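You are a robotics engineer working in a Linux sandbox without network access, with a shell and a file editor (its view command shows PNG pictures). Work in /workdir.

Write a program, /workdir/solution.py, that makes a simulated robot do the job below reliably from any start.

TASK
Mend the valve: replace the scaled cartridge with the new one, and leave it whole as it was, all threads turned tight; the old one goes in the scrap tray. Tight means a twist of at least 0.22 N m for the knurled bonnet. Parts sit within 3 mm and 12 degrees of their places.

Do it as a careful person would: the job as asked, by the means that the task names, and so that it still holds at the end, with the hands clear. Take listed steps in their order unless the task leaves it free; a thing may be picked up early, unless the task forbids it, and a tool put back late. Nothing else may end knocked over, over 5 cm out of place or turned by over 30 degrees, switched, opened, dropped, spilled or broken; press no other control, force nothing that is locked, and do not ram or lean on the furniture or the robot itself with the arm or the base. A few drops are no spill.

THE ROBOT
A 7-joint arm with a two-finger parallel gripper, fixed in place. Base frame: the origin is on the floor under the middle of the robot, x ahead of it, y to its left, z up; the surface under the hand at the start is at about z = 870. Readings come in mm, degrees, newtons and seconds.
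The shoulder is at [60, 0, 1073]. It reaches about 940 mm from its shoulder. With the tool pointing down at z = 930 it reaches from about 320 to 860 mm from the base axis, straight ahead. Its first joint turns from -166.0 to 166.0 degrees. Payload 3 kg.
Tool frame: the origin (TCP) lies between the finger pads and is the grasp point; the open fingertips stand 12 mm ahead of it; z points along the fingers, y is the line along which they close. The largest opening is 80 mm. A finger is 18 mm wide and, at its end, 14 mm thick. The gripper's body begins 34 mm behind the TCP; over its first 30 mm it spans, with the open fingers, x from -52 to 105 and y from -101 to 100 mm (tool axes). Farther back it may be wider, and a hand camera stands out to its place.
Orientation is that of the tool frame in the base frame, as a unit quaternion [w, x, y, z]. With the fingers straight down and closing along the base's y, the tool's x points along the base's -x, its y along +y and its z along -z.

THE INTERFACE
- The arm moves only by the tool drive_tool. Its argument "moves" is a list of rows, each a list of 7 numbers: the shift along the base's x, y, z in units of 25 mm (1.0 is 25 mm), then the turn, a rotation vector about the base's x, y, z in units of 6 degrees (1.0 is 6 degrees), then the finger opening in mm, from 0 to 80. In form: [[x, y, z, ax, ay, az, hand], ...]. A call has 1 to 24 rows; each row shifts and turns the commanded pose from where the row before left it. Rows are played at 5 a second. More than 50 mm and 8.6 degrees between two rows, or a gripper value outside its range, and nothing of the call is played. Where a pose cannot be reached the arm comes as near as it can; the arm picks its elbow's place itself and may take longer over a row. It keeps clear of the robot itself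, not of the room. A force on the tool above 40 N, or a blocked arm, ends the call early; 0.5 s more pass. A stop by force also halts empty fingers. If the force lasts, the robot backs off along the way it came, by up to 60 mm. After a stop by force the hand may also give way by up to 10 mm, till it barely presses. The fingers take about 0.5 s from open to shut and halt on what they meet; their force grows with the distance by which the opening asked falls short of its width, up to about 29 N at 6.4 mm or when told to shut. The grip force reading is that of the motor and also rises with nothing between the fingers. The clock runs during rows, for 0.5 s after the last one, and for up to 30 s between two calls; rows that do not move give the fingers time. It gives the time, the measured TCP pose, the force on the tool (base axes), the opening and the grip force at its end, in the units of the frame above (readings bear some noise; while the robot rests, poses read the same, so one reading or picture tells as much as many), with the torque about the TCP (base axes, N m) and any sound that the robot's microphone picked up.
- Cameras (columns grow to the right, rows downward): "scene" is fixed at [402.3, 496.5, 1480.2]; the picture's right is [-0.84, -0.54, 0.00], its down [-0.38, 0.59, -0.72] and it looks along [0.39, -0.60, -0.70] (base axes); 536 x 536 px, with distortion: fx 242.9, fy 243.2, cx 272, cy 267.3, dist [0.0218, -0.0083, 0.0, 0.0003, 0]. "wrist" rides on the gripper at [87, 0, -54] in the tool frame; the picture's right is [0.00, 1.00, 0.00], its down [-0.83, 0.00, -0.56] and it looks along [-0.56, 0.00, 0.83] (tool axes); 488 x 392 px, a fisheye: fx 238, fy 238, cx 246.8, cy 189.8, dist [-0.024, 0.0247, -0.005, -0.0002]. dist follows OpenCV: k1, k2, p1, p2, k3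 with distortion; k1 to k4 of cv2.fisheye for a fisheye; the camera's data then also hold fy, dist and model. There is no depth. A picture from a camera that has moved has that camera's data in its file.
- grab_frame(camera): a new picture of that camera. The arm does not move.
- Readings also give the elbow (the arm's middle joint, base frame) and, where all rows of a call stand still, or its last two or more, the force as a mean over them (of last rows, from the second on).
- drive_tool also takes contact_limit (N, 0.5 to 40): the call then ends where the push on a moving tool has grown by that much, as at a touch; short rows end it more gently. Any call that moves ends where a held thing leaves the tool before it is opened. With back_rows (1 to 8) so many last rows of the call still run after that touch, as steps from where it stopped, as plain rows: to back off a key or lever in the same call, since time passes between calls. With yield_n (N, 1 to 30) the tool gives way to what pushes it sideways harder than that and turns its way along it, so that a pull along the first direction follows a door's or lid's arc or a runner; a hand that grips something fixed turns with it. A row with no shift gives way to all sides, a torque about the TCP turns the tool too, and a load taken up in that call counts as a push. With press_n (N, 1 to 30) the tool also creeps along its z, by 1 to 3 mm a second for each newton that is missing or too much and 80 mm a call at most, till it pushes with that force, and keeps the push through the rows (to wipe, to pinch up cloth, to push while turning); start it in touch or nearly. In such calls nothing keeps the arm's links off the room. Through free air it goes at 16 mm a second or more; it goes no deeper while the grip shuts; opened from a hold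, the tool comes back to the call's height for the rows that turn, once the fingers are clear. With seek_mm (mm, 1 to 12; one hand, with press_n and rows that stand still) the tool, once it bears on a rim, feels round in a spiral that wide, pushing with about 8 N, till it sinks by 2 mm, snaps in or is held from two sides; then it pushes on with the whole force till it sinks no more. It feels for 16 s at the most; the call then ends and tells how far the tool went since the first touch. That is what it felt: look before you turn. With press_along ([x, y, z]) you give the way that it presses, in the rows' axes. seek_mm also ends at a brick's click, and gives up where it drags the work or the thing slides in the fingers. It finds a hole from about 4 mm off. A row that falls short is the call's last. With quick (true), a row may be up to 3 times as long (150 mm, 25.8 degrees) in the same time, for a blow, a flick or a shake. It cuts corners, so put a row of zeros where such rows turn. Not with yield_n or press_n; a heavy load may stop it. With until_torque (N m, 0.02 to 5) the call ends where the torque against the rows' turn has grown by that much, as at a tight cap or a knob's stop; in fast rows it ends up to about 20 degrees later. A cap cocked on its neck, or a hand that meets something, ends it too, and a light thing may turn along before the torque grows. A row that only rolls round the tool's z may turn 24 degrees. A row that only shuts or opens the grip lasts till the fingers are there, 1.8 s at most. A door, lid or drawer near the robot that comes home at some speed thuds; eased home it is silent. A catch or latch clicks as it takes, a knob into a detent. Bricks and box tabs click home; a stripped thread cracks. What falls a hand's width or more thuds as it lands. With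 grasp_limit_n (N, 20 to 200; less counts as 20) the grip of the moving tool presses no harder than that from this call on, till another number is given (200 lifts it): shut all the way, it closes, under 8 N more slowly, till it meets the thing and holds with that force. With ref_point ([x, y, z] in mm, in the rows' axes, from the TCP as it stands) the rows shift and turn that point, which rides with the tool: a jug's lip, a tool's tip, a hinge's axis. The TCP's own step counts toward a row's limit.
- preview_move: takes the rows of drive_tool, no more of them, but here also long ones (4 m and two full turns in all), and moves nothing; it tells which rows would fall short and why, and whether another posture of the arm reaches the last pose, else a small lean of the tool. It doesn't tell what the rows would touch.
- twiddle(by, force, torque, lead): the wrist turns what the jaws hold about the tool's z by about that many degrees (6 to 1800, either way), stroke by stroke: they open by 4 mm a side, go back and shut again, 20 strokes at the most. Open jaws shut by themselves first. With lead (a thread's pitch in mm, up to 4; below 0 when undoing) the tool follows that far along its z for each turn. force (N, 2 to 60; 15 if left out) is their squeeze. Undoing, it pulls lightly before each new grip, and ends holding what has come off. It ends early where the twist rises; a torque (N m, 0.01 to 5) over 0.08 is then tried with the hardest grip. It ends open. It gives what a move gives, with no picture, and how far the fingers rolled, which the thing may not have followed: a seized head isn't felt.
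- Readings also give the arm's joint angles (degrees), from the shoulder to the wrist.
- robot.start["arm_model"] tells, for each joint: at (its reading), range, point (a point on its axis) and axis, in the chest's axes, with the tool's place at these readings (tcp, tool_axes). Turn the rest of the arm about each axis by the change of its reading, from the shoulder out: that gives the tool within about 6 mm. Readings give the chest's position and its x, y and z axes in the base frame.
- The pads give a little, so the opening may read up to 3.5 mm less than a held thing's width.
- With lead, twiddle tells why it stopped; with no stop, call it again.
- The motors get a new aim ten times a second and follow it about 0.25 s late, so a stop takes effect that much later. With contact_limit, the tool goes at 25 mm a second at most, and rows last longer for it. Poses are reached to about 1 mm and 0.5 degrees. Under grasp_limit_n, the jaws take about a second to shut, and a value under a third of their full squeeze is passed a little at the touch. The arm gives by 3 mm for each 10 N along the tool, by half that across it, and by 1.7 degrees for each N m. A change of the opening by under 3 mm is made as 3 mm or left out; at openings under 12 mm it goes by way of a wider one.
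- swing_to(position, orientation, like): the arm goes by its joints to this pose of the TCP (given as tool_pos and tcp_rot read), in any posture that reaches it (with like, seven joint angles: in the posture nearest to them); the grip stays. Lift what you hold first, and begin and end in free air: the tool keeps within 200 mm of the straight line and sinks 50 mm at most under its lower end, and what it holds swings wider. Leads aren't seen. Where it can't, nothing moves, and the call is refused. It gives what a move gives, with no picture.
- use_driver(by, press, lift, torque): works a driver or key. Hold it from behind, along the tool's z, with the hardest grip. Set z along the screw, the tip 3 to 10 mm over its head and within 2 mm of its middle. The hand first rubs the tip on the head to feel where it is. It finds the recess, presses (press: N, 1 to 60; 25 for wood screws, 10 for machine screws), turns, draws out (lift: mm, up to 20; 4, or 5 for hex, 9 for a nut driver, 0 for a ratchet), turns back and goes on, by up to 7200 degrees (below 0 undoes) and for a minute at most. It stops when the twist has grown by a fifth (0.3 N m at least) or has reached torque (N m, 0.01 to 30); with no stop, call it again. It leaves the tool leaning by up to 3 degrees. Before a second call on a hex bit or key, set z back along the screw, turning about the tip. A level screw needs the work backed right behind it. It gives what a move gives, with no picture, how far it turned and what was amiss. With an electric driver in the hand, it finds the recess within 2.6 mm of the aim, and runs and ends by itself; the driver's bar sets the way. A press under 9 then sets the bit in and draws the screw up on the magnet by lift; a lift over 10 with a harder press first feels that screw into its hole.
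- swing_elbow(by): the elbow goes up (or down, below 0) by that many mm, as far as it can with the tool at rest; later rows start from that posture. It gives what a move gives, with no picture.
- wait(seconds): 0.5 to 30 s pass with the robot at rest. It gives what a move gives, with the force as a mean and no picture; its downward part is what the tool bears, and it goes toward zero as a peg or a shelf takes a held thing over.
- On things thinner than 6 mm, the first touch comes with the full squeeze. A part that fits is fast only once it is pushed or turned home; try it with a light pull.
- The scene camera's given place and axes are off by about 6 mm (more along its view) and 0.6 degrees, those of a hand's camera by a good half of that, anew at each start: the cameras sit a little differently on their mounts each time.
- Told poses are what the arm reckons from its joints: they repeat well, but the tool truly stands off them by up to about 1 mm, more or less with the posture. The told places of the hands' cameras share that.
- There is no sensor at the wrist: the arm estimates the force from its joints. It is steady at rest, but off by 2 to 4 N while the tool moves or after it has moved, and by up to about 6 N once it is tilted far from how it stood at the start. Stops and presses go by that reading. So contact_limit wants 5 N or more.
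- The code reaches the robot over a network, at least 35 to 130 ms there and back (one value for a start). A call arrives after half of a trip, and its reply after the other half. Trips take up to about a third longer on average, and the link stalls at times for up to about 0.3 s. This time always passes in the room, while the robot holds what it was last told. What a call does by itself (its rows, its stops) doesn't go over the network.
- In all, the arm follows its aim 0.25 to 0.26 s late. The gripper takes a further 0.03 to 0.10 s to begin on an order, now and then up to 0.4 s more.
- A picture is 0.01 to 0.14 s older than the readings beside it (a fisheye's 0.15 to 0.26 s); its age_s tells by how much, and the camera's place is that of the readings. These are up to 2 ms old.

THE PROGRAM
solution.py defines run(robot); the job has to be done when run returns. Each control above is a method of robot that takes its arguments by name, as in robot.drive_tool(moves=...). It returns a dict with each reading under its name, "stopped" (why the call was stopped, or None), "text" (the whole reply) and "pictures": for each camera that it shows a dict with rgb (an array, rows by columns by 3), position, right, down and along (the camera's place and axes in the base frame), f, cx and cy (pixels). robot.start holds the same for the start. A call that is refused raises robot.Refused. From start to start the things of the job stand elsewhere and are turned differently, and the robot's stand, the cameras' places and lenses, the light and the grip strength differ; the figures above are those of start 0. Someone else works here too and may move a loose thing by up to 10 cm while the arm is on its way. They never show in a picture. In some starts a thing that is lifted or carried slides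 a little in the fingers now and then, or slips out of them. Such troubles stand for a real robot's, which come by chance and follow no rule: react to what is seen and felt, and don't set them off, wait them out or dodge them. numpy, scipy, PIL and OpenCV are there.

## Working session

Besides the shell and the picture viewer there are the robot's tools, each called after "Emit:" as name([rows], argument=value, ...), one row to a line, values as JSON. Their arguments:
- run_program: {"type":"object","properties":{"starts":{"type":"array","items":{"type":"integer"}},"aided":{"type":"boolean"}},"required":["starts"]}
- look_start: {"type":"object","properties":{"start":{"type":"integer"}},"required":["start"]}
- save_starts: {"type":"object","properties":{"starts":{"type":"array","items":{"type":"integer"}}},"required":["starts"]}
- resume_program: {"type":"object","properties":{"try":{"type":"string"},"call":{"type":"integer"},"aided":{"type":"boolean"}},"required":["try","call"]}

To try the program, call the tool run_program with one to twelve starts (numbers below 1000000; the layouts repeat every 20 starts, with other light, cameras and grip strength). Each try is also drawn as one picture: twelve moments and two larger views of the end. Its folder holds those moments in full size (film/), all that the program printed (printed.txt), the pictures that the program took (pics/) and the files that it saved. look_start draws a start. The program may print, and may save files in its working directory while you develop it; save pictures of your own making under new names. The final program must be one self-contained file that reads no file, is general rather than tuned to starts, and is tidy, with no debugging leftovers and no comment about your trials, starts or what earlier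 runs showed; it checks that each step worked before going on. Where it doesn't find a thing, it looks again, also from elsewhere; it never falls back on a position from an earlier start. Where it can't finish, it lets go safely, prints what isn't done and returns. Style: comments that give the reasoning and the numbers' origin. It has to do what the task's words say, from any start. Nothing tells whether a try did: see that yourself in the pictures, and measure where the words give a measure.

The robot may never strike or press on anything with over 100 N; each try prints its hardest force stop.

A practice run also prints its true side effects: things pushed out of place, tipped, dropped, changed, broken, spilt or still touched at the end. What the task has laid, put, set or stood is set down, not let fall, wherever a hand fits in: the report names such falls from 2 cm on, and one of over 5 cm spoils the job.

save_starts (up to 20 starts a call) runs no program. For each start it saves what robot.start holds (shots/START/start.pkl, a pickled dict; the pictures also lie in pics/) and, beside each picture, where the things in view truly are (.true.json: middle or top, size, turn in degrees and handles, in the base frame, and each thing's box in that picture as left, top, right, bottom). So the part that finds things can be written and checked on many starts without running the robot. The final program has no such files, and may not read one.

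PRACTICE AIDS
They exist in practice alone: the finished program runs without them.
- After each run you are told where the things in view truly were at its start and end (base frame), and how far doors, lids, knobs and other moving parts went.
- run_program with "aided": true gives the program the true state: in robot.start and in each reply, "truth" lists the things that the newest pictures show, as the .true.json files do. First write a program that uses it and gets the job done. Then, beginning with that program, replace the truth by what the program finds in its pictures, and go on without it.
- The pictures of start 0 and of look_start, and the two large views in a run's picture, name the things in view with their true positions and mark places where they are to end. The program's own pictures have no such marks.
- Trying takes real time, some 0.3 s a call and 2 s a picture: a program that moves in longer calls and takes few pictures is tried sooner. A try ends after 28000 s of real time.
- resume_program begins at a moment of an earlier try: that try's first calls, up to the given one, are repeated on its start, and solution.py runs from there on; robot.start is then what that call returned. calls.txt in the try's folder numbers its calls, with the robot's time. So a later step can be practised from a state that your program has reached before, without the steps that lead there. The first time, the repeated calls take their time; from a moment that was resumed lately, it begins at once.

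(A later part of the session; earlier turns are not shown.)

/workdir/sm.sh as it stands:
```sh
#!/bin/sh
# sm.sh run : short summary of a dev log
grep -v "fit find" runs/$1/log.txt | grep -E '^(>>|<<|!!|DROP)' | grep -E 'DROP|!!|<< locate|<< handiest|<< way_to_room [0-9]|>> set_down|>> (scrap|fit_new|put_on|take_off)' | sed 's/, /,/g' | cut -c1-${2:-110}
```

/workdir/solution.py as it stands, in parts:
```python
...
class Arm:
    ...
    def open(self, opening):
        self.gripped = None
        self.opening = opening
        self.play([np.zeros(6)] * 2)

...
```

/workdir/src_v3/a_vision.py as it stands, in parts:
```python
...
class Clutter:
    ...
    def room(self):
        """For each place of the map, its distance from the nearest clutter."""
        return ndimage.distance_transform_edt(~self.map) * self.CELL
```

```bash
cd /workdir; sh sm.sh 064_start77 140; ls runs/064_start77 runs/064_start77/pics | head -80; cat /tmp/sheet.py; sed -n 330,586p src/a_vision.py | grep -n "class Clutter" 
```

```text
>> take_off_bonnet
>> set_down <[639.3,61.5,889.0] yaw 150.0 lean 180.0>
>> scrap_old_cartridge
<< locate <[456.3,311.8,870.0] yaw 0.0 lean 0.0> 
<< handiest Grasp<[555.1,226.3,997.5] yaw -90.2 lean 180.0> h 90 
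!! scrap_old_cartridge the part slipped out of the fingers
>> scrap_old_cartridge
<< locate <[456.4,311.7,870.1] yaw 0.0 lean 0.0> 
<< handiest Grasp<[555.0,226.1,997.5] yaw -90.2 lean 180.0> h 90 
DROP o 2
!! lay_in_tray the part slipped out of the fingers
!! scrap_old_cartridge the part slipped out of the fingers
>> scrap_old_cartridge
<< locate <[456.5,311.7,870.1] yaw 0.0 lean 0.0> 
<< locate <[610.5,410.3,883.9] yaw 43.8 lean 58.2> 
<< handiest Grasp<[631.6,427.5,900.8] yaw -141.0 lean 180.0> h 39 
!! lay_in_tray there is no room for the hand to reach into the tray
!! scrap_old_cartridge there is no room for the hand to reach into the tray
>> set_down <[476.6,492.8,892.2] yaw 15.0 lean 162.0>
>> scrap_old_cartridge
<< locate <[456.0,311.6,870.2] yaw 0.0 lean 0.0> 
<< locate <[509.1,504.3,887.5] yaw -163.8 lean 90.0> 
<< handiest Grasp<[479.8,495.8,893.0] yaw -73.8 lean 180.0> h 106 
>> set_down <[553.4,360.0,894.5] yaw -165.0 lean 144.0>
<< locate <[548.1,327.9,891.5] yaw 105.5 lean 90.0> 
runs/064_start77:
01.pkl
02.pkl
03.pkl
04.pkl
05.pkl
06.pkl
07.pkl
08.pkl
09.pkl
10.pkl
11.pkl
12.pkl
13.pkl
14.pkl
15.pkl
16.pkl
17.pkl
18.pkl
19.pkl
20.pkl
21.pkl
22.pkl
23.pkl
24.pkl
25.pkl
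26.pkl
27.pkl
28.pkl
29.pkl
30.pkl
31.pkl
32.pkl
33.pkl
34.pkl
35.pkl
36.pkl
37.pkl
38.pkl
39.pkl
40.pkl
41.pkl
42.pkl
43.pkl
calls.txt
film
film.png
log.txt
pics
printed.txt
solution.py

runs/064_start77/pics:
000_scene.json
000_scene.png
000_wrist.json
000_wrist.png
002_wrist.json
002_wrist.png
004_wrist.json
004_wrist.png
007_wrist.json
007_wrist.png
009_wrist.json
009_wrist.png
011_wrist.json
011_wrist.png
014_wrist.json
014_wrist.png
016_wrist.json
016_wrist.png
019_wrist.json
019_wrist.png
032_wrist.json
032_wrist.png
103_wrist.json
103_wrist.png
105_wrist.json
105_wrist.png
107_wrist.json
import sys, glob, cv2, numpy as np, os
s = sys.argv[1]
fs = sorted(f for f in glob.glob(f'runs/{s}/pics/*wrist*.png'))
print(s, len(fs))
ims = []
for f in fs[7:]:
    im = cv2.resize(cv2.imread(f), (183, 147), interpolation=cv2.INTER_AREA)
    cv2.putText(im, os.path.basename(f)[:3], (2, 12), 0, 0.45, (0, 255, 255), 1)
    ims.append(im)
while len(ims) % 8: ims.append(np.zeros_like(ims[0]))
cv2.imwrite(f'/tmp/sheet_{s}.png', np.vstack([np.hstack(ims[i:i+8]) for i in range(0, len(ims), 8)]))
216:class Clutter:
```

View /workdir/runs/064_start77/film.png

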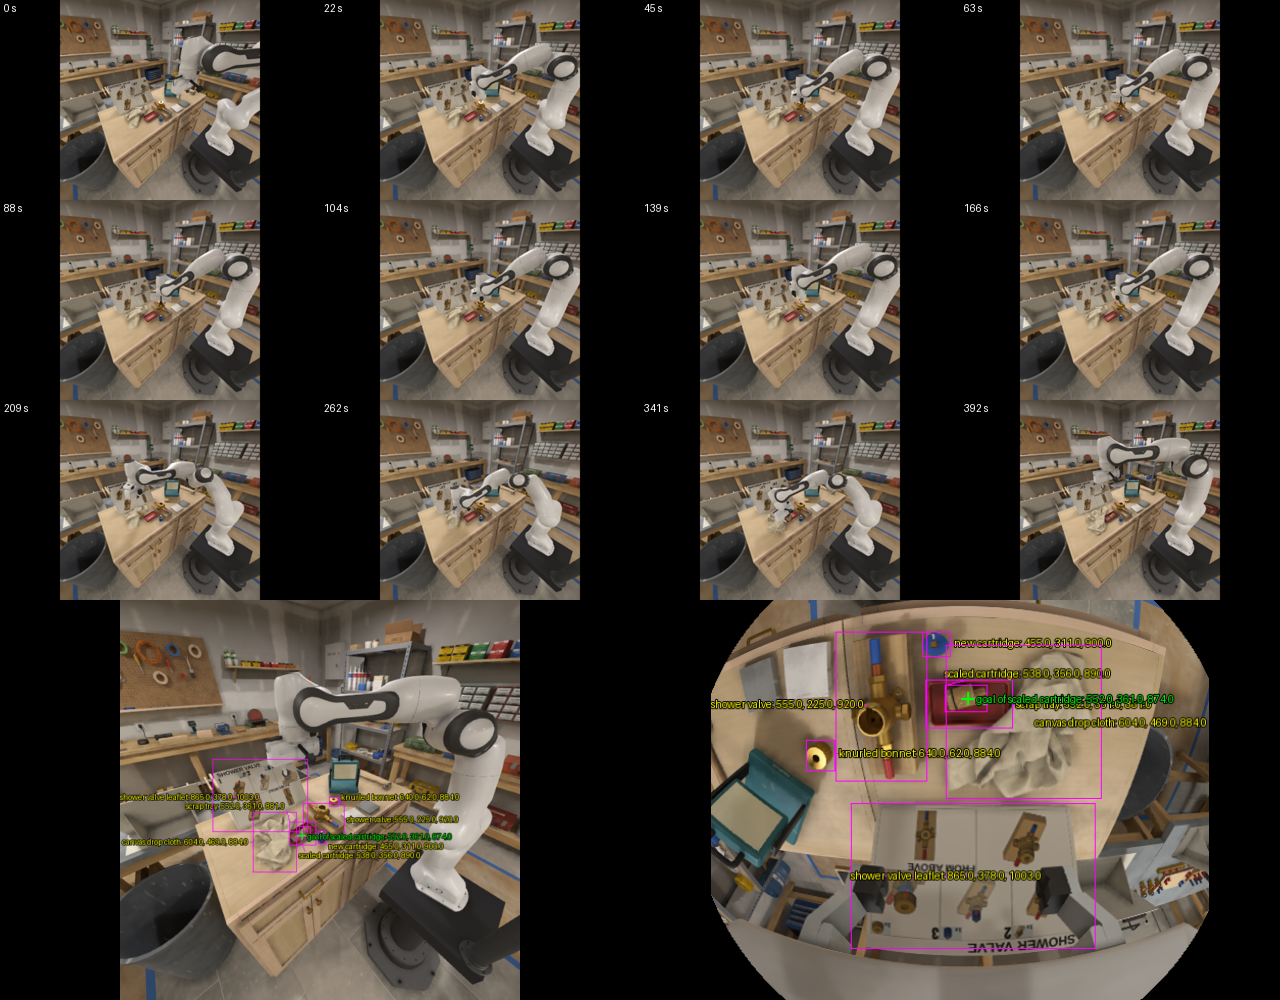

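```bash
cd /workdir; sed -n 330,590p src/a_vision.py
```

```text
                               for view, points, edges, normals, _ in matches])

    def cost(x):
        # Edges that belong to something else count no more than a near miss.
        miss = misses(x)
        return np.r_[weights * miss / np.hypot(1, 2 * miss / reach), x]

    x = np.zeros(free.sum())
    for reach in reaches:
        moved, correction = unpack(x)
        matches = []
        for view in views:
            for drum in drums:
                points, _, normals, shown = view.trace(drum, moved, 3.0)
                points, normals = points[shown], normals[shown]
                pixels = view.project(moved @ points, correction)
                offsets, weights = view.find_edges(drum.channel, pixels, normals, reach)
                matches.append((view, points, pixels + offsets[:, None] * normals, normals, weights))
        weights = np.concatenate([match[-1] for match in matches])
        x = least_squares(cost, x, max_nfev=15).x
    moved, correction = unpack(x)
    # A few points at the picture's border must not pass for a whole outline.
    return Fit(moved, np.sum(weights * (abs(misses(x)) < 1.2)) / max(len(weights), 24), correction)


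def blobs(mask, least):
    """The pixels of each patch of a mask that has at least so many."""
    count, labels = cv2.connectedComponents(mask.astype(np.uint8))
    sizes = np.bincount(labels.ravel())
    return [np.argwhere(labels == k)[:, ::-1] for k in range(1, count) if sizes[k] >= least]


def find_valve(view):
    """The valve's pose, from a blue and a red sleeve the right distance apart."""
    blue, red = ([view.on_plane(blob.mean(0), BENCH + SLEEVE_Z) for blob in blobs(mask, 12)]
                 for mask in (view.blue, view.red))
    fits = []
    for cold in blue:
        for hot in red:
            # The bonnet may hide a part of the far sleeve, hence the wide margin.
            if abs(apart(cold, hot) - SLEEVE_FROM - SLEEVE_TO) < 28 and apart(cold, (0, 0)) < 1000:
                guess = Pose((cold + hot) / 2, spin(z=bearing(cold - hot))).at_height(BENCH)
                fits.append(fit(VALVE, guess, [view], (10, 10, 0, 0, 0, 5), reaches=(9, 6, 3, 2)))
    best = max(fits, key=lambda found: found.support, default=None)
    return best.pose if best and best.support > 0.55 else None


def calibrate(pictures, valve):
    """Fit the valve's pose and the camera's mount to pictures at several headings.

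    An offset of the camera turns with the hand and the valve does not, which
    tells the two apart.
    """
    # Each picture alone shows the valve displaced by the camera's offset,
    # which can reach 10 mm: too far for the edges of all to be matched at once.
    shifts = grid(np.arange(-24, 25, 2.0), np.arange(-24, 25, 2.0), np.arange(-15, 16, 3.0))
    equations, displacements = [], []
    for picture in pictures:
        view = View(picture, Pose())
        shift = shifts[np.argmax(sum(view.score(drum, valve, shifts) for drum in CLOSED_VALVE))]
        alone = fit(CLOSED_VALVE, valve.shifted(*shift), [view], (3, 3, 3, 0, 0, 2))
        equations.append(np.hstack([np.eye(3, 2), -view.pose.axes]))
        displacements.append(alone.pose.at - valve.at)
    x, y, *offset = np.linalg.lstsq(np.vstack(equations), np.hstack(displacements), rcond=None)[0]
    found = fit(CLOSED_VALVE, valve.shifted(x, y), [View(picture, Pose(offset)) for picture in pictures],
                (5, 5, 0, 0, 0, 3), reaches=(6, 4, 2, 2), mount_spread=(3, 3, 3, 0.35, 0.35, 0.35))
    return found._replace(correction=Pose(offset) @ found.correction)


def find_tray(view):
    """The tray's pose, with x along it: the red patch that has its size."""
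    for blob in blobs(view.red, 150):
        places = view.on_plane(blob, TRAY_RIM - 3)[:, :2].astype(np.float32)
        centre, sides, angle = cv2.minAreaRect(places)
        if np.all(abs(np.sort(sides)[::-1] - TRAY_SIZE) < 14):
            return Pose((*centre, TRAY_FLOOR), spin(z=angle + 90 * (sides[1] > sides[0])))
    return None


def tray_is_at(view, tray):
    """Whether the tray is still there, from a view that may show only some of it."""
    pixels = view.project(tray_rim(tray, 9))
    whole = cv2.morphologyEx(view.red.astype(np.float32), cv2.MORPH_CLOSE, np.ones((21, 21)))    # despite its gloss
    red = sample(whole[..., None], pixels[view.shows(pixels)])
    return len(red) > 15 and red.mean() > 0.8


def cartridge_in(view, valve):
    """The cartridge whose top shows in the valve. None if there is only brass:
    the bonnet is on, or the bore is empty."""
    ring = [(13 * np.cos(turn), 13 * np.sin(turn), BODY_TOP) for turn in np.arange(0, 6.2, 0.2)]
    red, _, blue = np.median(sample(view.rgb, view.project(valve.at_height(CARTRIDGE_SEAT) @ ring)), 0)
    # Blue over red is 0.35 for brass, 0.85 for the scale and 2.7 for the new plastic.
    return NEW if blue > 1.5 * red else OLD if blue > 0.6 * red else None


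def height_on_valve(view, valve, part, seat):
    """How far above its seat a part stands in or on the valve, to 2 mm; None
    if it does not. Only the far edge of its top is sure to show."""
    drums = [part.body._replace(edges="crown", channel="rgb"), *([HOLE] if part is BONNET else [])]
    fits = [fit(drums, valve.at_height(seat + z), [view], (0.7, 0.7, 3, 0, 0, 0), reaches=(3, 2))
            for z in range(0, 16, 4)]
    found = max(fits, key=lambda one: one.support)
    return found.pose.at[2] - seat if found.support > 0.4 else None


def coloured_like(view, part):
    return view.blue if part is NEW else view.brass if part is BONNET else ~(view.blue | view.red)


def change(view, earlier):
    """From 0 to 1, how much each pixel's tint differs from a picture taken at
    the same pose. Unlike the brightness, the tint ignores shadows."""
    logs = (np.log(cv2.GaussianBlur(one.rgb, (0, 0), 1) + 10) for one in (view, earlier))
    now, then = (log[..., 1:] - log[..., :1] for log in logs)
    now -= np.median(now - then, axis=(0, 1))
    # Poses repeat to a pixel, so only what exceeds the neighbours counts.
    around = np.ones((3, 3))
    excess = np.maximum(now - cv2.dilate(then, around), cv2.erode(then, around) - now).max(-1)
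    # Grain gives 0.02, and the old cartridge on wood 0.15.
    return np.clip((excess - 0.02) / 0.1, 0, 1)


def leads(part, views, earlier, centre):
    """Places where several wide views agree that a part may be, the likeliest first."""
    places = disc(centre, 440, 5, BENCH + np.arange(16, 130, 8))
    places = places[apart(places.T, (0, 0)) < 860]
    pixels = [view.project(places) for view in views]
    # Blue is sign enough for the new cartridge; the others look too much like wood.
    signs = [coloured_like(view, part) * view.open * (1.0 if part is NEW else change(view, then))
             for view, then in zip(views, earlier)]
    while True:
        votes = np.prod([sample(cv2.GaussianBlur(sign, (0, 0), 6)[..., None], where)[:, 0] + 0.05
                         for sign, where in zip(signs, pixels)], 0)
        best = np.argmax(votes)
        if votes[best] < 0.003:     # more than one view alone can give
            return
        yield places[best]
        for sign, where in zip(signs, pixels):
            cv2.circle(sign, np.int32(where[best]), 18, 0, -1)      # a part's size from up there


def disc(centre, radius, step, heights):
    """Places on a grid within a circle, at some heights."""
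    steps = np.arange(-radius, radius + 1, step)
    places = grid(steps + centre[0], steps + centre[1], heights)
    return places[apart(places.T, centre) <= radius]


def guesses(views, part, leans, middles, reach):
    """Rough poses of a part with one of some leans and its middle at one of
    some places: the best first, and each unlike those before."""
    for view in views:
        share = cv2.blur(coloured_like(view, part).astype(np.float32), (15, 15))
        middles = middles[sample(share[..., None], view.project(middles))[:, 0] > 0.4]
    if not len(middles):
        return
    poses = [Pose(axes=spin(z=yaw) @ spin(y=lean)) @ Pose((0, 0, -part.height / 2))
             for lean in leans for yaw in range(0, 360, 15 if lean % 180 else 360)]
    axes = np.array([pose.axes[:, 2] for pose in poses])
    scores = np.array([sum(view.score(part.body, pose, middles, reach) for view in views) for pose in poses])
    while scores.max() > 0:
        which, where = np.unravel_index(np.argmax(scores), scores.shape)
        yield poses[which].shifted(*middles[where])
        scores[np.ix_(abs(axes @ axes[which]) > 0.9, np.linalg.norm(middles - middles[where], axis=1) < 10)] = 0


def find_standing(view, part, place):
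    """The pose of a part that still stands upright at about a place, from one view."""
    rough = guesses([view], part, [0], disc(place, 18, 3, [place[2]]), 2)
    fits = [fit([part.body], pose, [view], (4, 4, 1, 0, 0, 0)) for pose in islice(rough, 3)]
    best = max(fits, key=lambda found: found.support, default=None)
    return best.pose if best and best.support > 0.52 else None


def find_fallen(views, part, place, floor):
    """The pose of a part that lies near a place in any way, with its middle
    above the height `floor`, from views on all sides of it."""
    heights = max(place[2], floor) + np.arange(-24, 25, 6)
    rough = guesses(views, part, range(0, 91, 18), disc(place, 24, 4, heights[heights > floor]), 3)
    # Most often it lies flat, on the bench or 4 mm higher in the tray. Among all
    # poses, those that follow the edges of its shadow can crowd that one out.
    flat = guesses(views, part, [90], disc(place, 24, 3, [BENCH + 2 + part.radius]), 2)
    centre, end_for_end = Pose((0, 0, part.height / 2)), Pose((0, 0, part.height), spin(y=180))
    fits = [fit([part.body, *part.marks], one, views, (5, 5, 5, 15, 15, 0), one @ centre, (6, 4, 3, 2))
            for pose in (*islice(rough, 8), *islice(flat, 5)) for one in (pose, pose @ end_for_end)]
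    best = max((found for found in fits if middle(part, found.pose)[2] > floor),
               key=lambda found: found.support, default=None)
    return best.pose if best and best.support > 0.4 else None


def find_key(view, pose):
    """The upright new cartridge's pose, turned so that x points to its lug.

    A white stripe on the top marks the lug. Returns None if it does not show.
    """
    angles = np.arange(360.0)
    radii, turns = np.meshgrid(np.arange(9.5, 16, 1.0), np.radians(angles), indexing="ij")
    points = pose @ np.stack([radii * np.cos(turns), radii * np.sin(turns), np.full_like(radii, BODY_TOP)], -1)
    whiteness = sample(view.rgb, view.project(points)).min(-1)
    # The stem, whose end may glint, hides what lies behind it.
    hidden = np.zeros(radii.shape, bool)
    for height in np.linspace(BODY_TOP, STEM_TOP, 6):
        hidden |= np.linalg.norm(view.project(points) - view.project(pose @ (0, 0, height)), axis=-1) \
            < 7 * view.focus[0] / np.linalg.norm(pose @ (0, 0, height) - view.pose.at)
    profile = np.sum((whiteness - np.median(whiteness)) * ~hidden, 0) / np.maximum(np.sum(~hidden, 0), 2)
    # The stripe is 3 mm wide: about 14 degrees of this ring.
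    ridge = ndimage.gaussian_filter1d(profile, 4, mode="wrap") - ndimage.gaussian_filter1d(profile, 20, mode="wrap")
    best = np.argmax(ridge)
    rival = ridge[abs(wrap(angles - best)) > 30].max()
    if ridge[best] < max(12, 2 * rival):
        return None
    return pose @ Pose(axes=spin(z=angles[best]))


class Clutter:
    """A map of where the bench is not bare, from one view."""

    CELL = 4.0

    def __init__(self, view, centre):
        steps = np.arange(-440, 441, self.CELL)
        self.corner = centre[:2] + steps[0]
        self.places = grid(steps + centre[0], steps + centre[1], [BENCH]).reshape(len(steps), len(steps), 3)
        pixels = view.project(self.places)
        # The tint does not depend on light and shade; the median wipes out
        # grain and thin lines such as joints in the top.
        colour = cv2.medianBlur(sample(view.rgb, pixels), 5) + 8
        tint = np.log(colour[..., 0] / colour[..., 2])
        # Most of what lies round the valve is bench, so that gives the bench's tint.
        tint -= np.median(tint[np.linalg.norm(self.places - centre, axis=-1) < 200])
        # Stone, cloth and paper are greyer than wood, but so is wood in glare.
        self.map = (tint < np.where(colour[..., 0] > 255, -0.22, -0.10)) | (tint > 0.18) | ~view.shows(pixels)
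        # The tray and the new cartridge are kept track of by themselves.
        tracked = cv2.dilate((view.blue | view.red).astype(np.float32), np.ones((7, 7)))
        self.map &= sample(tracked[..., None], pixels)[..., 0] < 0.5
        # A patch over 130 mm wide is the floor if it lies on the robot's side. Else it
        # is hidden by something tall, like the lamp, which gets a berth of 35 mm.
        cores = self.distances(~ndimage.binary_fill_holes(self.map)) > 65
        behind = self.places[..., 0] > centre[0]
        self.tall = self.distances(cores & behind) < 65 + 35
        self.floor = self.distances(cores & ~behind) < 65 + self.CELL

    def distances(self, cells):
        """For each place of the map, its distance from the nearest of some cells."""
        return ndimage.distance_transform_edt(~cells) * self.CELL

    def cells(self, points):
        return tuple(np.clip(np.int32((points[:, :2] - self.corner) / self.CELL + 0.5), 0, len(self.map) - 1).T)

    def under(self, points, tall=False):
        """Which of the points lie over clutter, or over tall clutter."""
        cells = self.cells(points)
        return self.tall[cells] if tall else self.map[cells] & ~self.floor[cells]

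    def mark(self, place, radius):
        self.map |= apart(self.places.T, place).T < radius
```

```bash
cd /workdir; sed -n 188,222p src/c_job.py; sed -n 543,556p src/c_job.py; ./mk.sh final; awk 'length>120{print FILENAME": "FNR": "length}' solution.py; grep -nE "open\(['\"]|pickle|truth|aided|start [0-9]|trial|run [0-9]" solution.py; python3 -m pyflakes solution.py 2>&1 | head; wc -l solution.py
```

```text
        if abs(way[0].at[2] - self.arm.pose.at[2]) > 3:
            self.arm.goto(way[0], step=step)
        self.arm.goto(*way[1:], step=step)
        if abs(way[-1].at[2] - tool.at[2]) > 3:
            self.arm.goto(tool, step=step)

    def carry(self, tool):
        """Travel with the held part, by a way that is not high near the tray or the
        bench's edge: the hand could hardly get it back from there. It may take one bend."""
        start = self.arm.pose
        # Towards the edge it may roll, and so get twice as far as it tumbles.
        to_edge = self.clutter.distances(self.clutter.floor) / 2

        def cost(bend):
            way = self.way_over(start, bend) + self.way_over(bend, tool)
            feet = np.array([(pose @ self.held.grip).at for pose in way])
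            outside = np.maximum(abs(self.tray.inverse() @ feet)[:, :2] - np.array(TRAY_SIZE) / 2, 0)
            off = np.minimum(np.linalg.norm(outside, axis=1), to_edge[self.clutter.cells(feet)])
            # Each step counts for more when it is high, and for far more in those places.
            # A bend means a stop, so it has to save some steps.
            high = np.maximum((feet[:, 2] - TRAY_FLOOR) / SHORT_FALL - 1, 0)
            return np.sum(1 + high * (0.4 + 20 * np.maximum(1 - off / TUMBLE, 0))) + 4 * (apart(bend.at, tool.at) > 1)

        bends = [tool] + [Pose(start.at + spin(z=bearing(tool.at - start.at) + turn) @ (distance, 0, 0), tool.axes)
                          for turn, distance in grid(range(-60, 61, 10), range(90, 151, 20))]
        bends = [bend.at_height(self.clear_height(bend)) for bend in bends]
        bend = self.best_reachable([(cost(bend), [bend], bend) for bend in bends], f"carry the {self.held.part.name}")
        if apart(bend.at, tool.at) > 1:
            self.travel(bend)
        self.travel(tool)

    # ---- looking

    def picture(self):
        return self.robot.grab_frame(camera="wrist")["pictures"]["wrist"]
                if rest:
                    # The next grasp needs much room, also if the part rolls a little.
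                    pose = tool @ grip
                    tools.append(hand(pose @ (0, 0, part.hold), bearing(pose.axes[:, 2]) + 180, LEAST_TILT)
                                 .at_height(BENCH + 23))
                    after = [self.awkwardness(tools[1] @ Pose((0, roll, 0)), 2 * part.radius + 16, part)
                             for roll in (-10, 10)]
                    cost += 500 + np.mean(np.minimum(after, 500))
                options.append((cost - merit, tools, tool))
        self.set_down(self.best_reachable(options, f"put the {part.name} down"))

    def stand_up(self, part):
        """Find a loose part, and stand it on the bench if it is not; returns its pose.

789:LONGEST_ROLL = 44.0     # fingertips that start 6 mm behind a lying part's crest run off it after this
python3.13: No module named pyflakes
1637 solution.py
```

```bash
cd /workdir; python3 - <<'E'
p='src/c_job.py'; s=open(p).read()
s=s.replace('''        """Travel with the held part, by a way that is not high near the tray or the
        bench's edge: the hand could hardly get it back from there. It may take one bend."""
''','''        """Travel with the held part, with one bend if need be, so that it is not high near
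        the tray or the bench's edge: a fall there would end where the hand has no room."""
''')
open(p,'w').write(s)
E
./mk.sh final; cp solution.py final_v7.py; cp -r src src_v9; md5sum solution.py
```

```text
fef0f71697e6a37ff7149b357319b386  solution.py
```

Emit:
run_program(starts=[300,301,302,303,304,305,306,307,308,309])

```text
start 300: the program ran to its end; ended at 339 s after 269 calls; force stops 0; side effects: none; picture: runs/065_start300/film.png
truly, at the start (base frame, mm): new cartridge middle [543.0, 295.0, 900.0], turned -101.0 degrees; knurled bonnet middle [655.0, 175.0, 973.0], turned -90.0 degrees; scaled cartridge middle [654.0, 175.0, 972.0], turned -90.0 degrees; tray top [659.0, 311.0, 874.0], turned -108.0 degrees; stone sample middle [570.0, 19.0, 878.0], turned -96.0 degrees; shower valve middle [655.0, 175.0, 920.0], turned -90.0 degrees; scrap tray middle [659.0, 311.0, 881.0], turned -108.0 degrees; stone sample middle [571.0, -112.0, 878.0], turned -90.0 degrees
truly, at the end (base frame, mm): new cartridge middle [654.0, 176.0, 972.0], turned -93.0 degrees; knurled bonnet middle [655.0, 175.0, 973.0], turned -99.0 degrees; scaled cartridge middle [657.0, 310.0, 904.0], turned -120.0 degrees; tray top [659.0, 311.0, 874.0], turned -108.0 degrees; shower valve middle [655.0, 175.0, 920.0], turned -90.0 degrees; scrap tray middle [659.0, 311.0, 881.0], turned -108.0 degrees; canvas drop cloth middle [767.0, 395.0, 891.0], its own corners [[745.0, 403.0, 872.0], [823.0, 271.0, 871.0], [761.0, 344.0, 928.0], [662.0, 531.0, 872.0]], 17% lying open; stone sample middle [570.0, 19.0, 878.0], turned -96.0 degrees; flood light head middle [808.0, -145.0, 1023.0], turned to 0.0 degrees (shut 0.0, open 60.0)
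truly, parts that move: flood light head turns from 0 (shut) to 60 (open) degrees: 0 at the start, 0 to 0 on the way, 0 at the end; island cabinet drawer slides from 0 (shut) to 400 (open) mm: 0 at the start, 0 to 0 on the way, 0 at the end; drawer cabinet drawer slides from 0 (shut) to 400 (open) mm: 0 at the start, 0 to 0 on the way, 0 at the end
The bonnet is tight, at 0.49 N m.
The valve is mended.

start 301: the program ran to its end; ended at 369 s after 263 calls; force stops 0; side effects: none; picture: runs/065_start301/film.png
truly, at the start (base frame, mm): new cartridge middle [628.0, 366.0, 900.0], turned -61.0 degrees; knurled bonnet middle [605.0, 175.0, 973.0], turned -90.0 degrees; scaled cartridge middle [604.0, 175.0, 972.0], turned -90.0 degrees; tray top [504.0, 424.0, 874.0], turned -82.0 degrees; scrap tray middle [504.0, 424.0, 881.0], turned -82.0 degrees; shower valve middle [605.0, 175.0, 920.0], turned -90.0 degrees
truly, at the end (base frame, mm): new cartridge middle [603.0, 175.0, 972.0], turned -91.0 degrees; knurled bonnet middle [605.0, 175.0, 973.0], turned -88.0 degrees; scaled cartridge middle [503.0, 424.0, 904.0], turned -90.0 degrees; tray top [504.0, 424.0, 874.0], turned -82.0 degrees; shower valve middle [605.0, 175.0, 920.0], turned -90.0 degrees; canvas drop cloth middle [717.0, 395.0, 891.0], its own corners [[694.0, 403.0, 872.0], [772.0, 271.0, 871.0], [713.0, 348.0, 930.0], [612.0, 531.0, 872.0]], 17% lying open; stone sample middle [520.0, 20.0, 878.0], turned -96.0 degrees; scrap tray middle [504.0, 424.0, 881.0], turned -82.0 degrees; flood light head middle [758.0, -144.0, 1023.0], turned to 0.0 degrees (shut 0.0, open 60.0)
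truly, parts that move: flood light head turns from 0 (shut) to 60 (open) degrees: 0 at the start, 0 to 0 on the way, 0 at the end; island cabinet drawer slides from 0 (shut) to 400 (open) mm: 0 at the start, 0 to 0 on the way, 0 at the end; drawer cabinet drawer slides from 0 (shut) to 400 (open) mm: 0 at the start, 0 to 0 on the way, 0 at the end; flood light switch turns from 0 (shut) to 50 (open) degrees: -0 at the start, -0 to -0 on the way, -0 at the end
The bonnet is tight, at 0.54 N m.
The valve is mended.

start 302: the program ran to its end; ended at 362 s after 267 calls; force stops 0; side effects: none; picture: runs/065_start302/film.png
truly, at the start (base frame, mm): new cartridge middle [529.0, 326.0, 900.0], turned 5.0 degrees; knurled bonnet middle [605.0, 225.0, 973.0], turned -90.0 degrees; scaled cartridge middle [604.0, 225.0, 972.0], turned -90.0 degrees; tray top [508.0, 467.0, 874.0], turned -84.0 degrees
truly, at the end (base frame, mm): new cartridge middle [603.0, 225.0, 972.0], turned -90.0 degrees; knurled bonnet middle [604.0, 226.0, 973.0], turned -89.0 degrees; scaled cartridge middle [507.0, 466.0, 904.0], turned -90.0 degrees; tray top [508.0, 467.0, 874.0], turned -84.0 degrees; shower valve middle [604.0, 226.0, 920.0], turned -90.0 degrees; canvas drop cloth middle [717.0, 445.0, 891.0], its own corners [[694.0, 453.0, 872.0], [772.0, 321.0, 871.0], [711.0, 395.0, 928.0], [612.0, 581.0, 872.0]], 17% lying open; stone sample middle [520.0, 70.0, 878.0], turned -96.0 degrees; scrap tray middle [508.0, 467.0, 881.0], turned -84.0 degrees; flood light head middle [758.0, -94.0, 1023.0], turned to 0.0 degrees (shut 0.0, open 60.0); shower valve leaflet middle [937.0, 405.0, 1003.0], turned -93.0 degrees
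truly, parts that move: flood light head turns from 0 (shut) to 60 (open) degrees: 0 at the start, 0 to 0 on the way, 0 at the end; island cabinet drawer slides from 0 (shut) to 400 (open) mm: 0 at the start, 0 to 0 on the way, 0 at the end; drawer cabinet drawer slides from 0 (shut) to 400 (open) mm: 0 at the start, 0 to 0 on the way, 0 at the end
The bonnet is tight, at 0.36 N m.
The valve is mended.

start 303: the program ran to its end; ended at 373 s after 273 calls; force stops 0; side effects: none; picture: runs/065_start303/film.png
truly, at the start (base frame, mm): new cartridge middle [475.0, 367.0, 900.0], turned 118.0 degrees; knurled bonnet middle [605.0, 225.0, 973.0], turned -90.0 degrees; scaled cartridge middle [604.0, 225.0, 972.0], turned -90.0 degrees; tray top [502.0, 505.0, 874.0], turned -84.0 degrees; shower valve middle [605.0, 225.0, 920.0], turned -90.0 degrees; stone sample middle [520.0, 69.0, 878.0], turned -96.0 degrees; stone sample middle [521.0, -62.0, 878.0], turned -90.0 degrees; flood light head middle [758.0, -95.0, 1023.0], turned to 0.0 degrees (shut 0.0, open 60.0)
truly, at the end (base frame, mm): new cartridge middle [605.0, 225.0, 972.0], turned -92.0 degrees; knurled bonnet middle [606.0, 225.0, 973.0], turned -92.0 degrees; scaled cartridge middle [501.0, 504.0, 904.0], turned -90.0 degrees; tray top [502.0, 505.0, 874.0], turned -84.0 degrees; shower valve middle [606.0, 225.0, 920.0], turned -92.0 degrees; canvas drop cloth middle [717.0, 445.0, 891.0], its own corners [[695.0, 453.0, 872.0], [773.0, 321.0, 871.0], [711.0, 394.0, 928.0], [612.0, 581.0, 872.0]], 17% lying open; stone sample middle [520.0, 69.0, 878.0], turned -96.0 degrees; scrap tray middle [502.0, 505.0, 881.0], turned -84.0 degrees; shower valve leaflet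 middle [927.0, 409.0, 1003.0], turned -88.0 degrees; flood light head middle [758.0, -95.0, 1023.0], turned to 0.0 degrees (shut 0.0, open 60.0)
truly, parts that move: flood light head turns from 0 (shut) to 60 (open) degrees: 0 at the start, 0 to 0 on the way, 0 at the end; island cabinet drawer slides from 0 (shut) to 400 (open) mm: 0 at the start, 0 to 0 on the way, 0 at the end; drawer cabinet drawer slides from 0 (shut) to 400 (open) mm: 0 at the start, 0 to 0 on the way, 0 at the end; flood light switch turns from 0 (shut) to 50 (open) degrees: -0 at the start, -0 to -0 on the way, -0 at the end
The bonnet is tight, at 0.73 N m.
The valve is mended.

start 304: the program ran to its end; ended at 365 s after 265 calls; force stops 0; side effects: none; picture: runs/065_start304/film.png
truly, at the start (base frame, mm): new cartridge middle [609.0, 330.0, 900.0], turned -98.0 degrees; knurled bonnet middle [655.0, 225.0, 973.0], turned -90.0 degrees; scaled cartridge middle [654.0, 225.0, 972.0], turned -90.0 degrees; tray top [545.0, 439.0, 874.0], turned -91.0 degrees; stone sample middle [571.0, -62.0, 878.0], turned -90.0 degrees; stone sample middle [570.0, 70.0, 878.0], turned -96.0 degrees; flood light head middle [808.0, -94.0, 1023.0], turned to 0.0 degrees (shut 0.0, open 60.0)
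truly, at the end (base frame, mm): new cartridge middle [653.0, 225.0, 972.0], turned -90.0 degrees; knurled bonnet middle [655.0, 225.0, 973.0], turned -88.0 degrees; scaled cartridge middle [543.0, 438.0, 904.0], turned -90.0 degrees; tray top [545.0, 439.0, 874.0], turned -91.0 degrees; shower valve middle [655.0, 225.0, 920.0], turned -90.0 degrees; canvas drop cloth middle [767.0, 445.0, 891.0], its own corners [[744.0, 453.0, 872.0], [822.0, 321.0, 871.0], [761.0, 395.0, 928.0], [662.0, 581.0, 872.0]], 17% lying open; scrap tray middle [545.0, 439.0, 881.0], turned -91.0 degrees; stone sample middle [570.0, 70.0, 878.0], turned -96.0 degrees; flood light head middle [808.0, -94.0, 1023.0], turned to 0.0 degrees (shut 0.0, open 60.0)
truly, parts that move: flood light head turns from 0 (shut) to 60 (open) degrees: 0 at the start, 0 to 0 on the way, 0 at the end; island cabinet drawer slides from 0 (shut) to 400 (open) mm: 0 at the start, 0 to 0 on the way, 0 at the end; drawer cabinet drawer slides from 0 (shut) to 400 (open) mm: 0 at the start, 0 to 0 on the way, 0 at the end
The bonnet is tight, at 0.55 N m.
The valve is mended.

start 305: the program ran to its end; ended at 389 s after 283 calls; force stops 0; side effects: none; picture: runs/065_start305/film.png
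truly, at the start (base frame, mm): new cartridge middle [531.0, 319.0, 900.0], turned -159.0 degrees; knurled bonnet middle [605.0, 225.0, 973.0], turned -90.0 degrees; scaled cartridge middle [604.0, 225.0, 972.0], turned -90.0 degrees; tray top [520.0, 462.0, 874.0], turned -112.0 degrees; shower valve middle [605.0, 225.0, 920.0], turned -90.0 degrees; stone sample middle [520.0, 69.0, 878.0], turned -96.0 degrees; stone sample middle [521.0, -62.0, 878.0], turned -90.0 degrees; flood light head middle [758.0, -95.0, 1023.0], turned to 0.0 degrees (shut 0.0, open 60.0); scrap tray middle [520.0, 462.0, 881.0], turned -112.0 degrees; canvas drop cloth middle [717.0, 445.0, 891.0], its own corners [[695.0, 453.0, 872.0], [773.0, 321.0, 871.0], [711.0, 394.0, 928.0], [612.0, 581.0, 872.0]], 17% lying open
truly, at the end (base frame, mm): new cartridge middle [603.0, 226.0, 972.0], turned -91.0 degrees; knurled bonnet middle [605.0, 226.0, 973.0], turned -90.0 degrees; scaled cartridge middle [518.0, 461.0, 904.0], turned -90.0 degrees; tray top [520.0, 462.0, 874.0], turned -112.0 degrees; shower valve middle [605.0, 226.0, 920.0], turned -90.0 degrees; canvas drop cloth middle [717.0, 445.0, 891.0], its own corners [[695.0, 453.0, 872.0], [773.0, 321.0, 871.0], [711.0, 394.0, 928.0], [612.0, 581.0, 872.0]], 17% lying open; stone sample middle [520.0, 69.0, 878.0], turned -96.0 degrees; scrap tray middle [520.0, 462.0, 881.0], turned -112.0 degrees; flood light head middle [758.0, -95.0, 1023.0], turned to 0.0 degrees (shut 0.0, open 60.0); shower valve leaflet middle [934.0, 434.0, 1003.0], turned -83.0 degrees
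truly, parts that move: flood light head turns from 0 (shut) to 60 (open) degrees: 0 at the start, 0 to 0 on the way, 0 at the end; island cabinet drawer slides from 0 (shut) to 400 (open) mm: 0 at the start, 0 to 0 on the way, 0 at the end; drawer cabinet drawer slides from 0 (shut) to 400 (open) mm: 0 at the start, 0 to 0 on the way, 0 at the end
The bonnet is tight, at 0.44 N m.
The valve is mended.

start 306: the program ran to its end; ended at 400 s after 292 calls; force stops 0; side effects: none; picture: runs/065_start306/film.png
truly, at the start (base frame, mm): new cartridge middle [686.0, 312.0, 900.0], turned 139.0 degrees; knurled bonnet middle [705.0, 225.0, 973.0], turned -90.0 degrees; scaled cartridge middle [704.0, 225.0, 972.0], turned -90.0 degrees; tray top [621.0, 494.0, 874.0], turned -106.0 degrees; stone sample middle [621.0, -62.0, 878.0], turned -90.0 degrees; flood light head middle [858.0, -94.0, 1023.0], turned to 0.0 degrees (shut 0.0, open 60.0); stone sample middle [620.0, 70.0, 878.0], turned -96.0 degrees
truly, at the end (base frame, mm): new cartridge middle [704.0, 227.0, 972.0], turned -90.0 degrees; knurled bonnet middle [705.0, 226.0, 973.0], turned -86.0 degrees; scaled cartridge middle [618.0, 494.0, 904.0], turned -90.0 degrees; tray top [621.0, 494.0, 874.0], turned -106.0 degrees; shower valve middle [705.0, 226.0, 920.0], turned -90.0 degrees; stone sample middle [620.0, 70.0, 878.0], turned -96.0 degrees; canvas drop cloth middle [817.0, 445.0, 891.0], its own corners [[794.0, 453.0, 872.0], [872.0, 321.0, 871.0], [811.0, 395.0, 928.0], [712.0, 581.0, 872.0]], 17% lying open; scrap tray middle [621.0, 494.0, 881.0], turned -106.0 degrees; shower valve leaflet middle [1003.0, 421.0, 1003.0], turned -89.0 degrees; flood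 light head middle [858.0, -94.0, 1023.0], turned to 0.0 degrees (shut 0.0, open 60.0)
truly, parts that move: flood light head turns from 0 (shut) to 60 (open) degrees: 0 at the start, 0 to 0 on the way, 0 at the end; island cabinet drawer slides from 0 (shut) to 400 (open) mm: 0 at the start, 0 to 0 on the way, 0 at the end; drawer cabinet drawer slides from 0 (shut) to 400 (open) mm: 0 at the start, 0 to 0 on the way, 0 at the end
Trouble: the bonnet has moved.
The bonnet is tight, at 0.63 N m.
The valve is mended.

start 307: the program ran to its end; ended at 362 s after 271 calls; force stops 0; side effects: none; picture: runs/065_start307/film.png
truly, at the start (base frame, mm): new cartridge middle [501.0, 280.0, 900.0], turned -85.0 degrees; knurled bonnet middle [605.0, 175.0, 973.0], turned -90.0 degrees; scaled cartridge middle [604.0, 175.0, 972.0], turned -90.0 degrees; tray top [496.0, 404.0, 874.0], turned -92.0 degrees; scrap tray middle [496.0, 404.0, 881.0], turned -92.0 degrees
truly, at the end (base frame, mm): new cartridge middle [604.0, 172.0, 972.0], turned -92.0 degrees; knurled bonnet middle [605.0, 172.0, 973.0], turned -91.0 degrees; scaled cartridge middle [495.0, 402.0, 904.0], turned -90.0 degrees; tray top [497.0, 404.0, 874.0], turned -92.0 degrees; shower valve middle [605.0, 172.0, 920.0], turned -91.0 degrees; canvas drop cloth middle [717.0, 395.0, 891.0], its own corners [[695.0, 403.0, 872.0], [773.0, 271.0, 871.0], [711.0, 344.0, 928.0], [612.0, 531.0, 872.0]], 17% lying open; stone sample middle [520.0, 19.0, 878.0], turned -96.0 degrees; scrap tray middle [497.0, 404.0, 881.0], turned -92.0 degrees; shower valve leaflet middle [902.0, 396.0, 1003.0], turned -91.0 degrees; flood light head middle [758.0, -145.0, 1023.0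], turned to 0.0 degrees (shut 0.0, open 60.0)
truly, parts that move: flood light head turns from 0 (shut) to 60 (open) degrees: 0 at the start, 0 to 0 on the way, 0 at the end; island cabinet drawer slides from 0 (shut) to 400 (open) mm: 0 at the start, 0 to 0 on the way, 0 at the end; drawer cabinet drawer slides from 0 (shut) to 400 (open) mm: 0 at the start, 0 to 0 on the way, 0 at the end
The bonnet is tight, at 0.49 N m.
The valve is mended.

start 308: the program ran to its end; ended at 369 s after 279 calls; force stops 0; side effects: none; picture: runs/065_start308/film.png
truly, at the start (base frame, mm): new cartridge middle [466.0, 183.0, 900.0], turned -112.0 degrees; knurled bonnet middle [605.0, 75.0, 973.0], turned -90.0 degrees; scaled cartridge middle [604.0, 75.0, 972.0], turned -90.0 degrees; tray top [516.0, 293.0, 874.0], turned -99.0 degrees; flood light head middle [758.0, -245.0, 1023.0], turned to 0.0 degrees (shut 0.0, open 60.0); stone sample middle [520.0, -81.0, 878.0], turned -96.0 degrees; stone sample middle [521.0, -212.0, 878.0], turned -90.0 degrees; shower valve middle [605.0, 75.0, 920.0], turned -90.0 degrees; flood light middle [808.0, -286.0, 955.0], turned -130.0 degrees
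truly, at the end (base frame, mm): new cartridge middle [604.0, 74.0, 972.0], turned -90.0 degrees; knurled bonnet middle [605.0, 75.0, 973.0], turned -88.0 degrees; scaled cartridge middle [515.0, 292.0, 904.0], turned -105.0 degrees; tray top [516.0, 293.0, 874.0], turned -99.0 degrees; shower valve middle [605.0, 75.0, 920.0], turned -90.0 degrees; canvas drop cloth middle [717.0, 295.0, 891.0], its own corners [[695.0, 303.0, 872.0], [773.0, 171.0, 871.0], [711.0, 244.0, 928.0], [612.0, 431.0, 872.0]], 17% lying open; scrap tray middle [516.0, 293.0, 881.0], turned -99.0 degrees; stone sample middle [520.0, -81.0, 878.0], turned -96.0 degrees; flood light head middle [758.0, -245.0, 1023.0], turned to 0.0 degrees (shut 0.0, open 60.0)
truly, parts that move: flood light head turns from 0 (shut) to 60 (open) degrees: 0 at the start, 0 to 0 on the way, 0 at the end; island cabinet drawer slides from 0 (shut) to 400 (open) mm: 0 at the start, 0 to 0 on the way, 0 at the end; drawer cabinet drawer slides from 0 (shut) to 400 (open) mm: 0 at the start, 0 to 0 on the way, 0 at the end
The bonnet is tight, at 0.45 N m.
The valve is mended.

start 309: the program ran to its end; ended at 362 s after 266 calls; force stops 0; side effects: none; picture: runs/065_start309/film.png
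truly, at the start (base frame, mm): new cartridge middle [461.0, 286.0, 900.0], turned 35.0 degrees; knurled bonnet middle [555.0, 175.0, 973.0], turned -90.0 degrees; scaled cartridge middle [554.0, 175.0, 972.0], turned -90.0 degrees; tray top [471.0, 421.0, 874.0], turned -82.0 degrees; shower valve middle [555.0, 175.0, 920.0], turned -90.0 degrees; scrap tray middle [471.0, 421.0, 881.0], turned -82.0 degrees; stone sample middle [470.0, 20.0, 878.0], turned -96.0 degrees; canvas drop cloth middle [667.0, 395.0, 891.0], its own corners [[644.0, 403.0, 872.0], [722.0, 271.0, 871.0], [661.0, 345.0, 928.0], [562.0, 531.0, 872.0]], 17% lying open
truly, at the end (base frame, mm): new cartridge middle [553.0, 176.0, 972.0], turned -91.0 degrees; knurled bonnet middle [555.0, 176.0, 973.0], turned -91.0 degrees; scaled cartridge middle [469.0, 422.0, 904.0], turned -90.0 degrees; tray top [471.0, 421.0, 874.0], turned -82.0 degrees; shower valve middle [555.0, 176.0, 920.0], turned -91.0 degrees; canvas drop cloth middle [667.0, 395.0, 891.0], its own corners [[644.0, 403.0, 872.0], [722.0, 271.0, 871.0], [661.0, 345.0, 928.0], [562.0, 531.0, 872.0]], 17% lying open; stone sample middle [470.0, 20.0, 878.0], turned -96.0 degrees; scrap tray middle [471.0, 421.0, 881.0], turned -82.0 degrees; flood light head middle [708.0, -144.0, 1023.0], turned to 0.0 degrees (shut 0.0, open 60.0); shower valve leaflet middle [880.0, 361.0, 1003.0], turned -84.0 degrees
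truly, parts that move: flood light head turns from 0 (shut) to 60 (open) degrees: 0 at the start, 0 to 0 on the way, 0 at the end; island cabinet drawer slides from 0 (shut) to 400 (open) mm: 0 at the start, 0 to 0 on the way, 0 at the end; drawer cabinet drawer slides from 0 (shut) to 400 (open) mm: 0 at the start, 0 to 0 on the way, 0 at the end
The bonnet is tight, at 0.77 N m.
The valve is mended.
```

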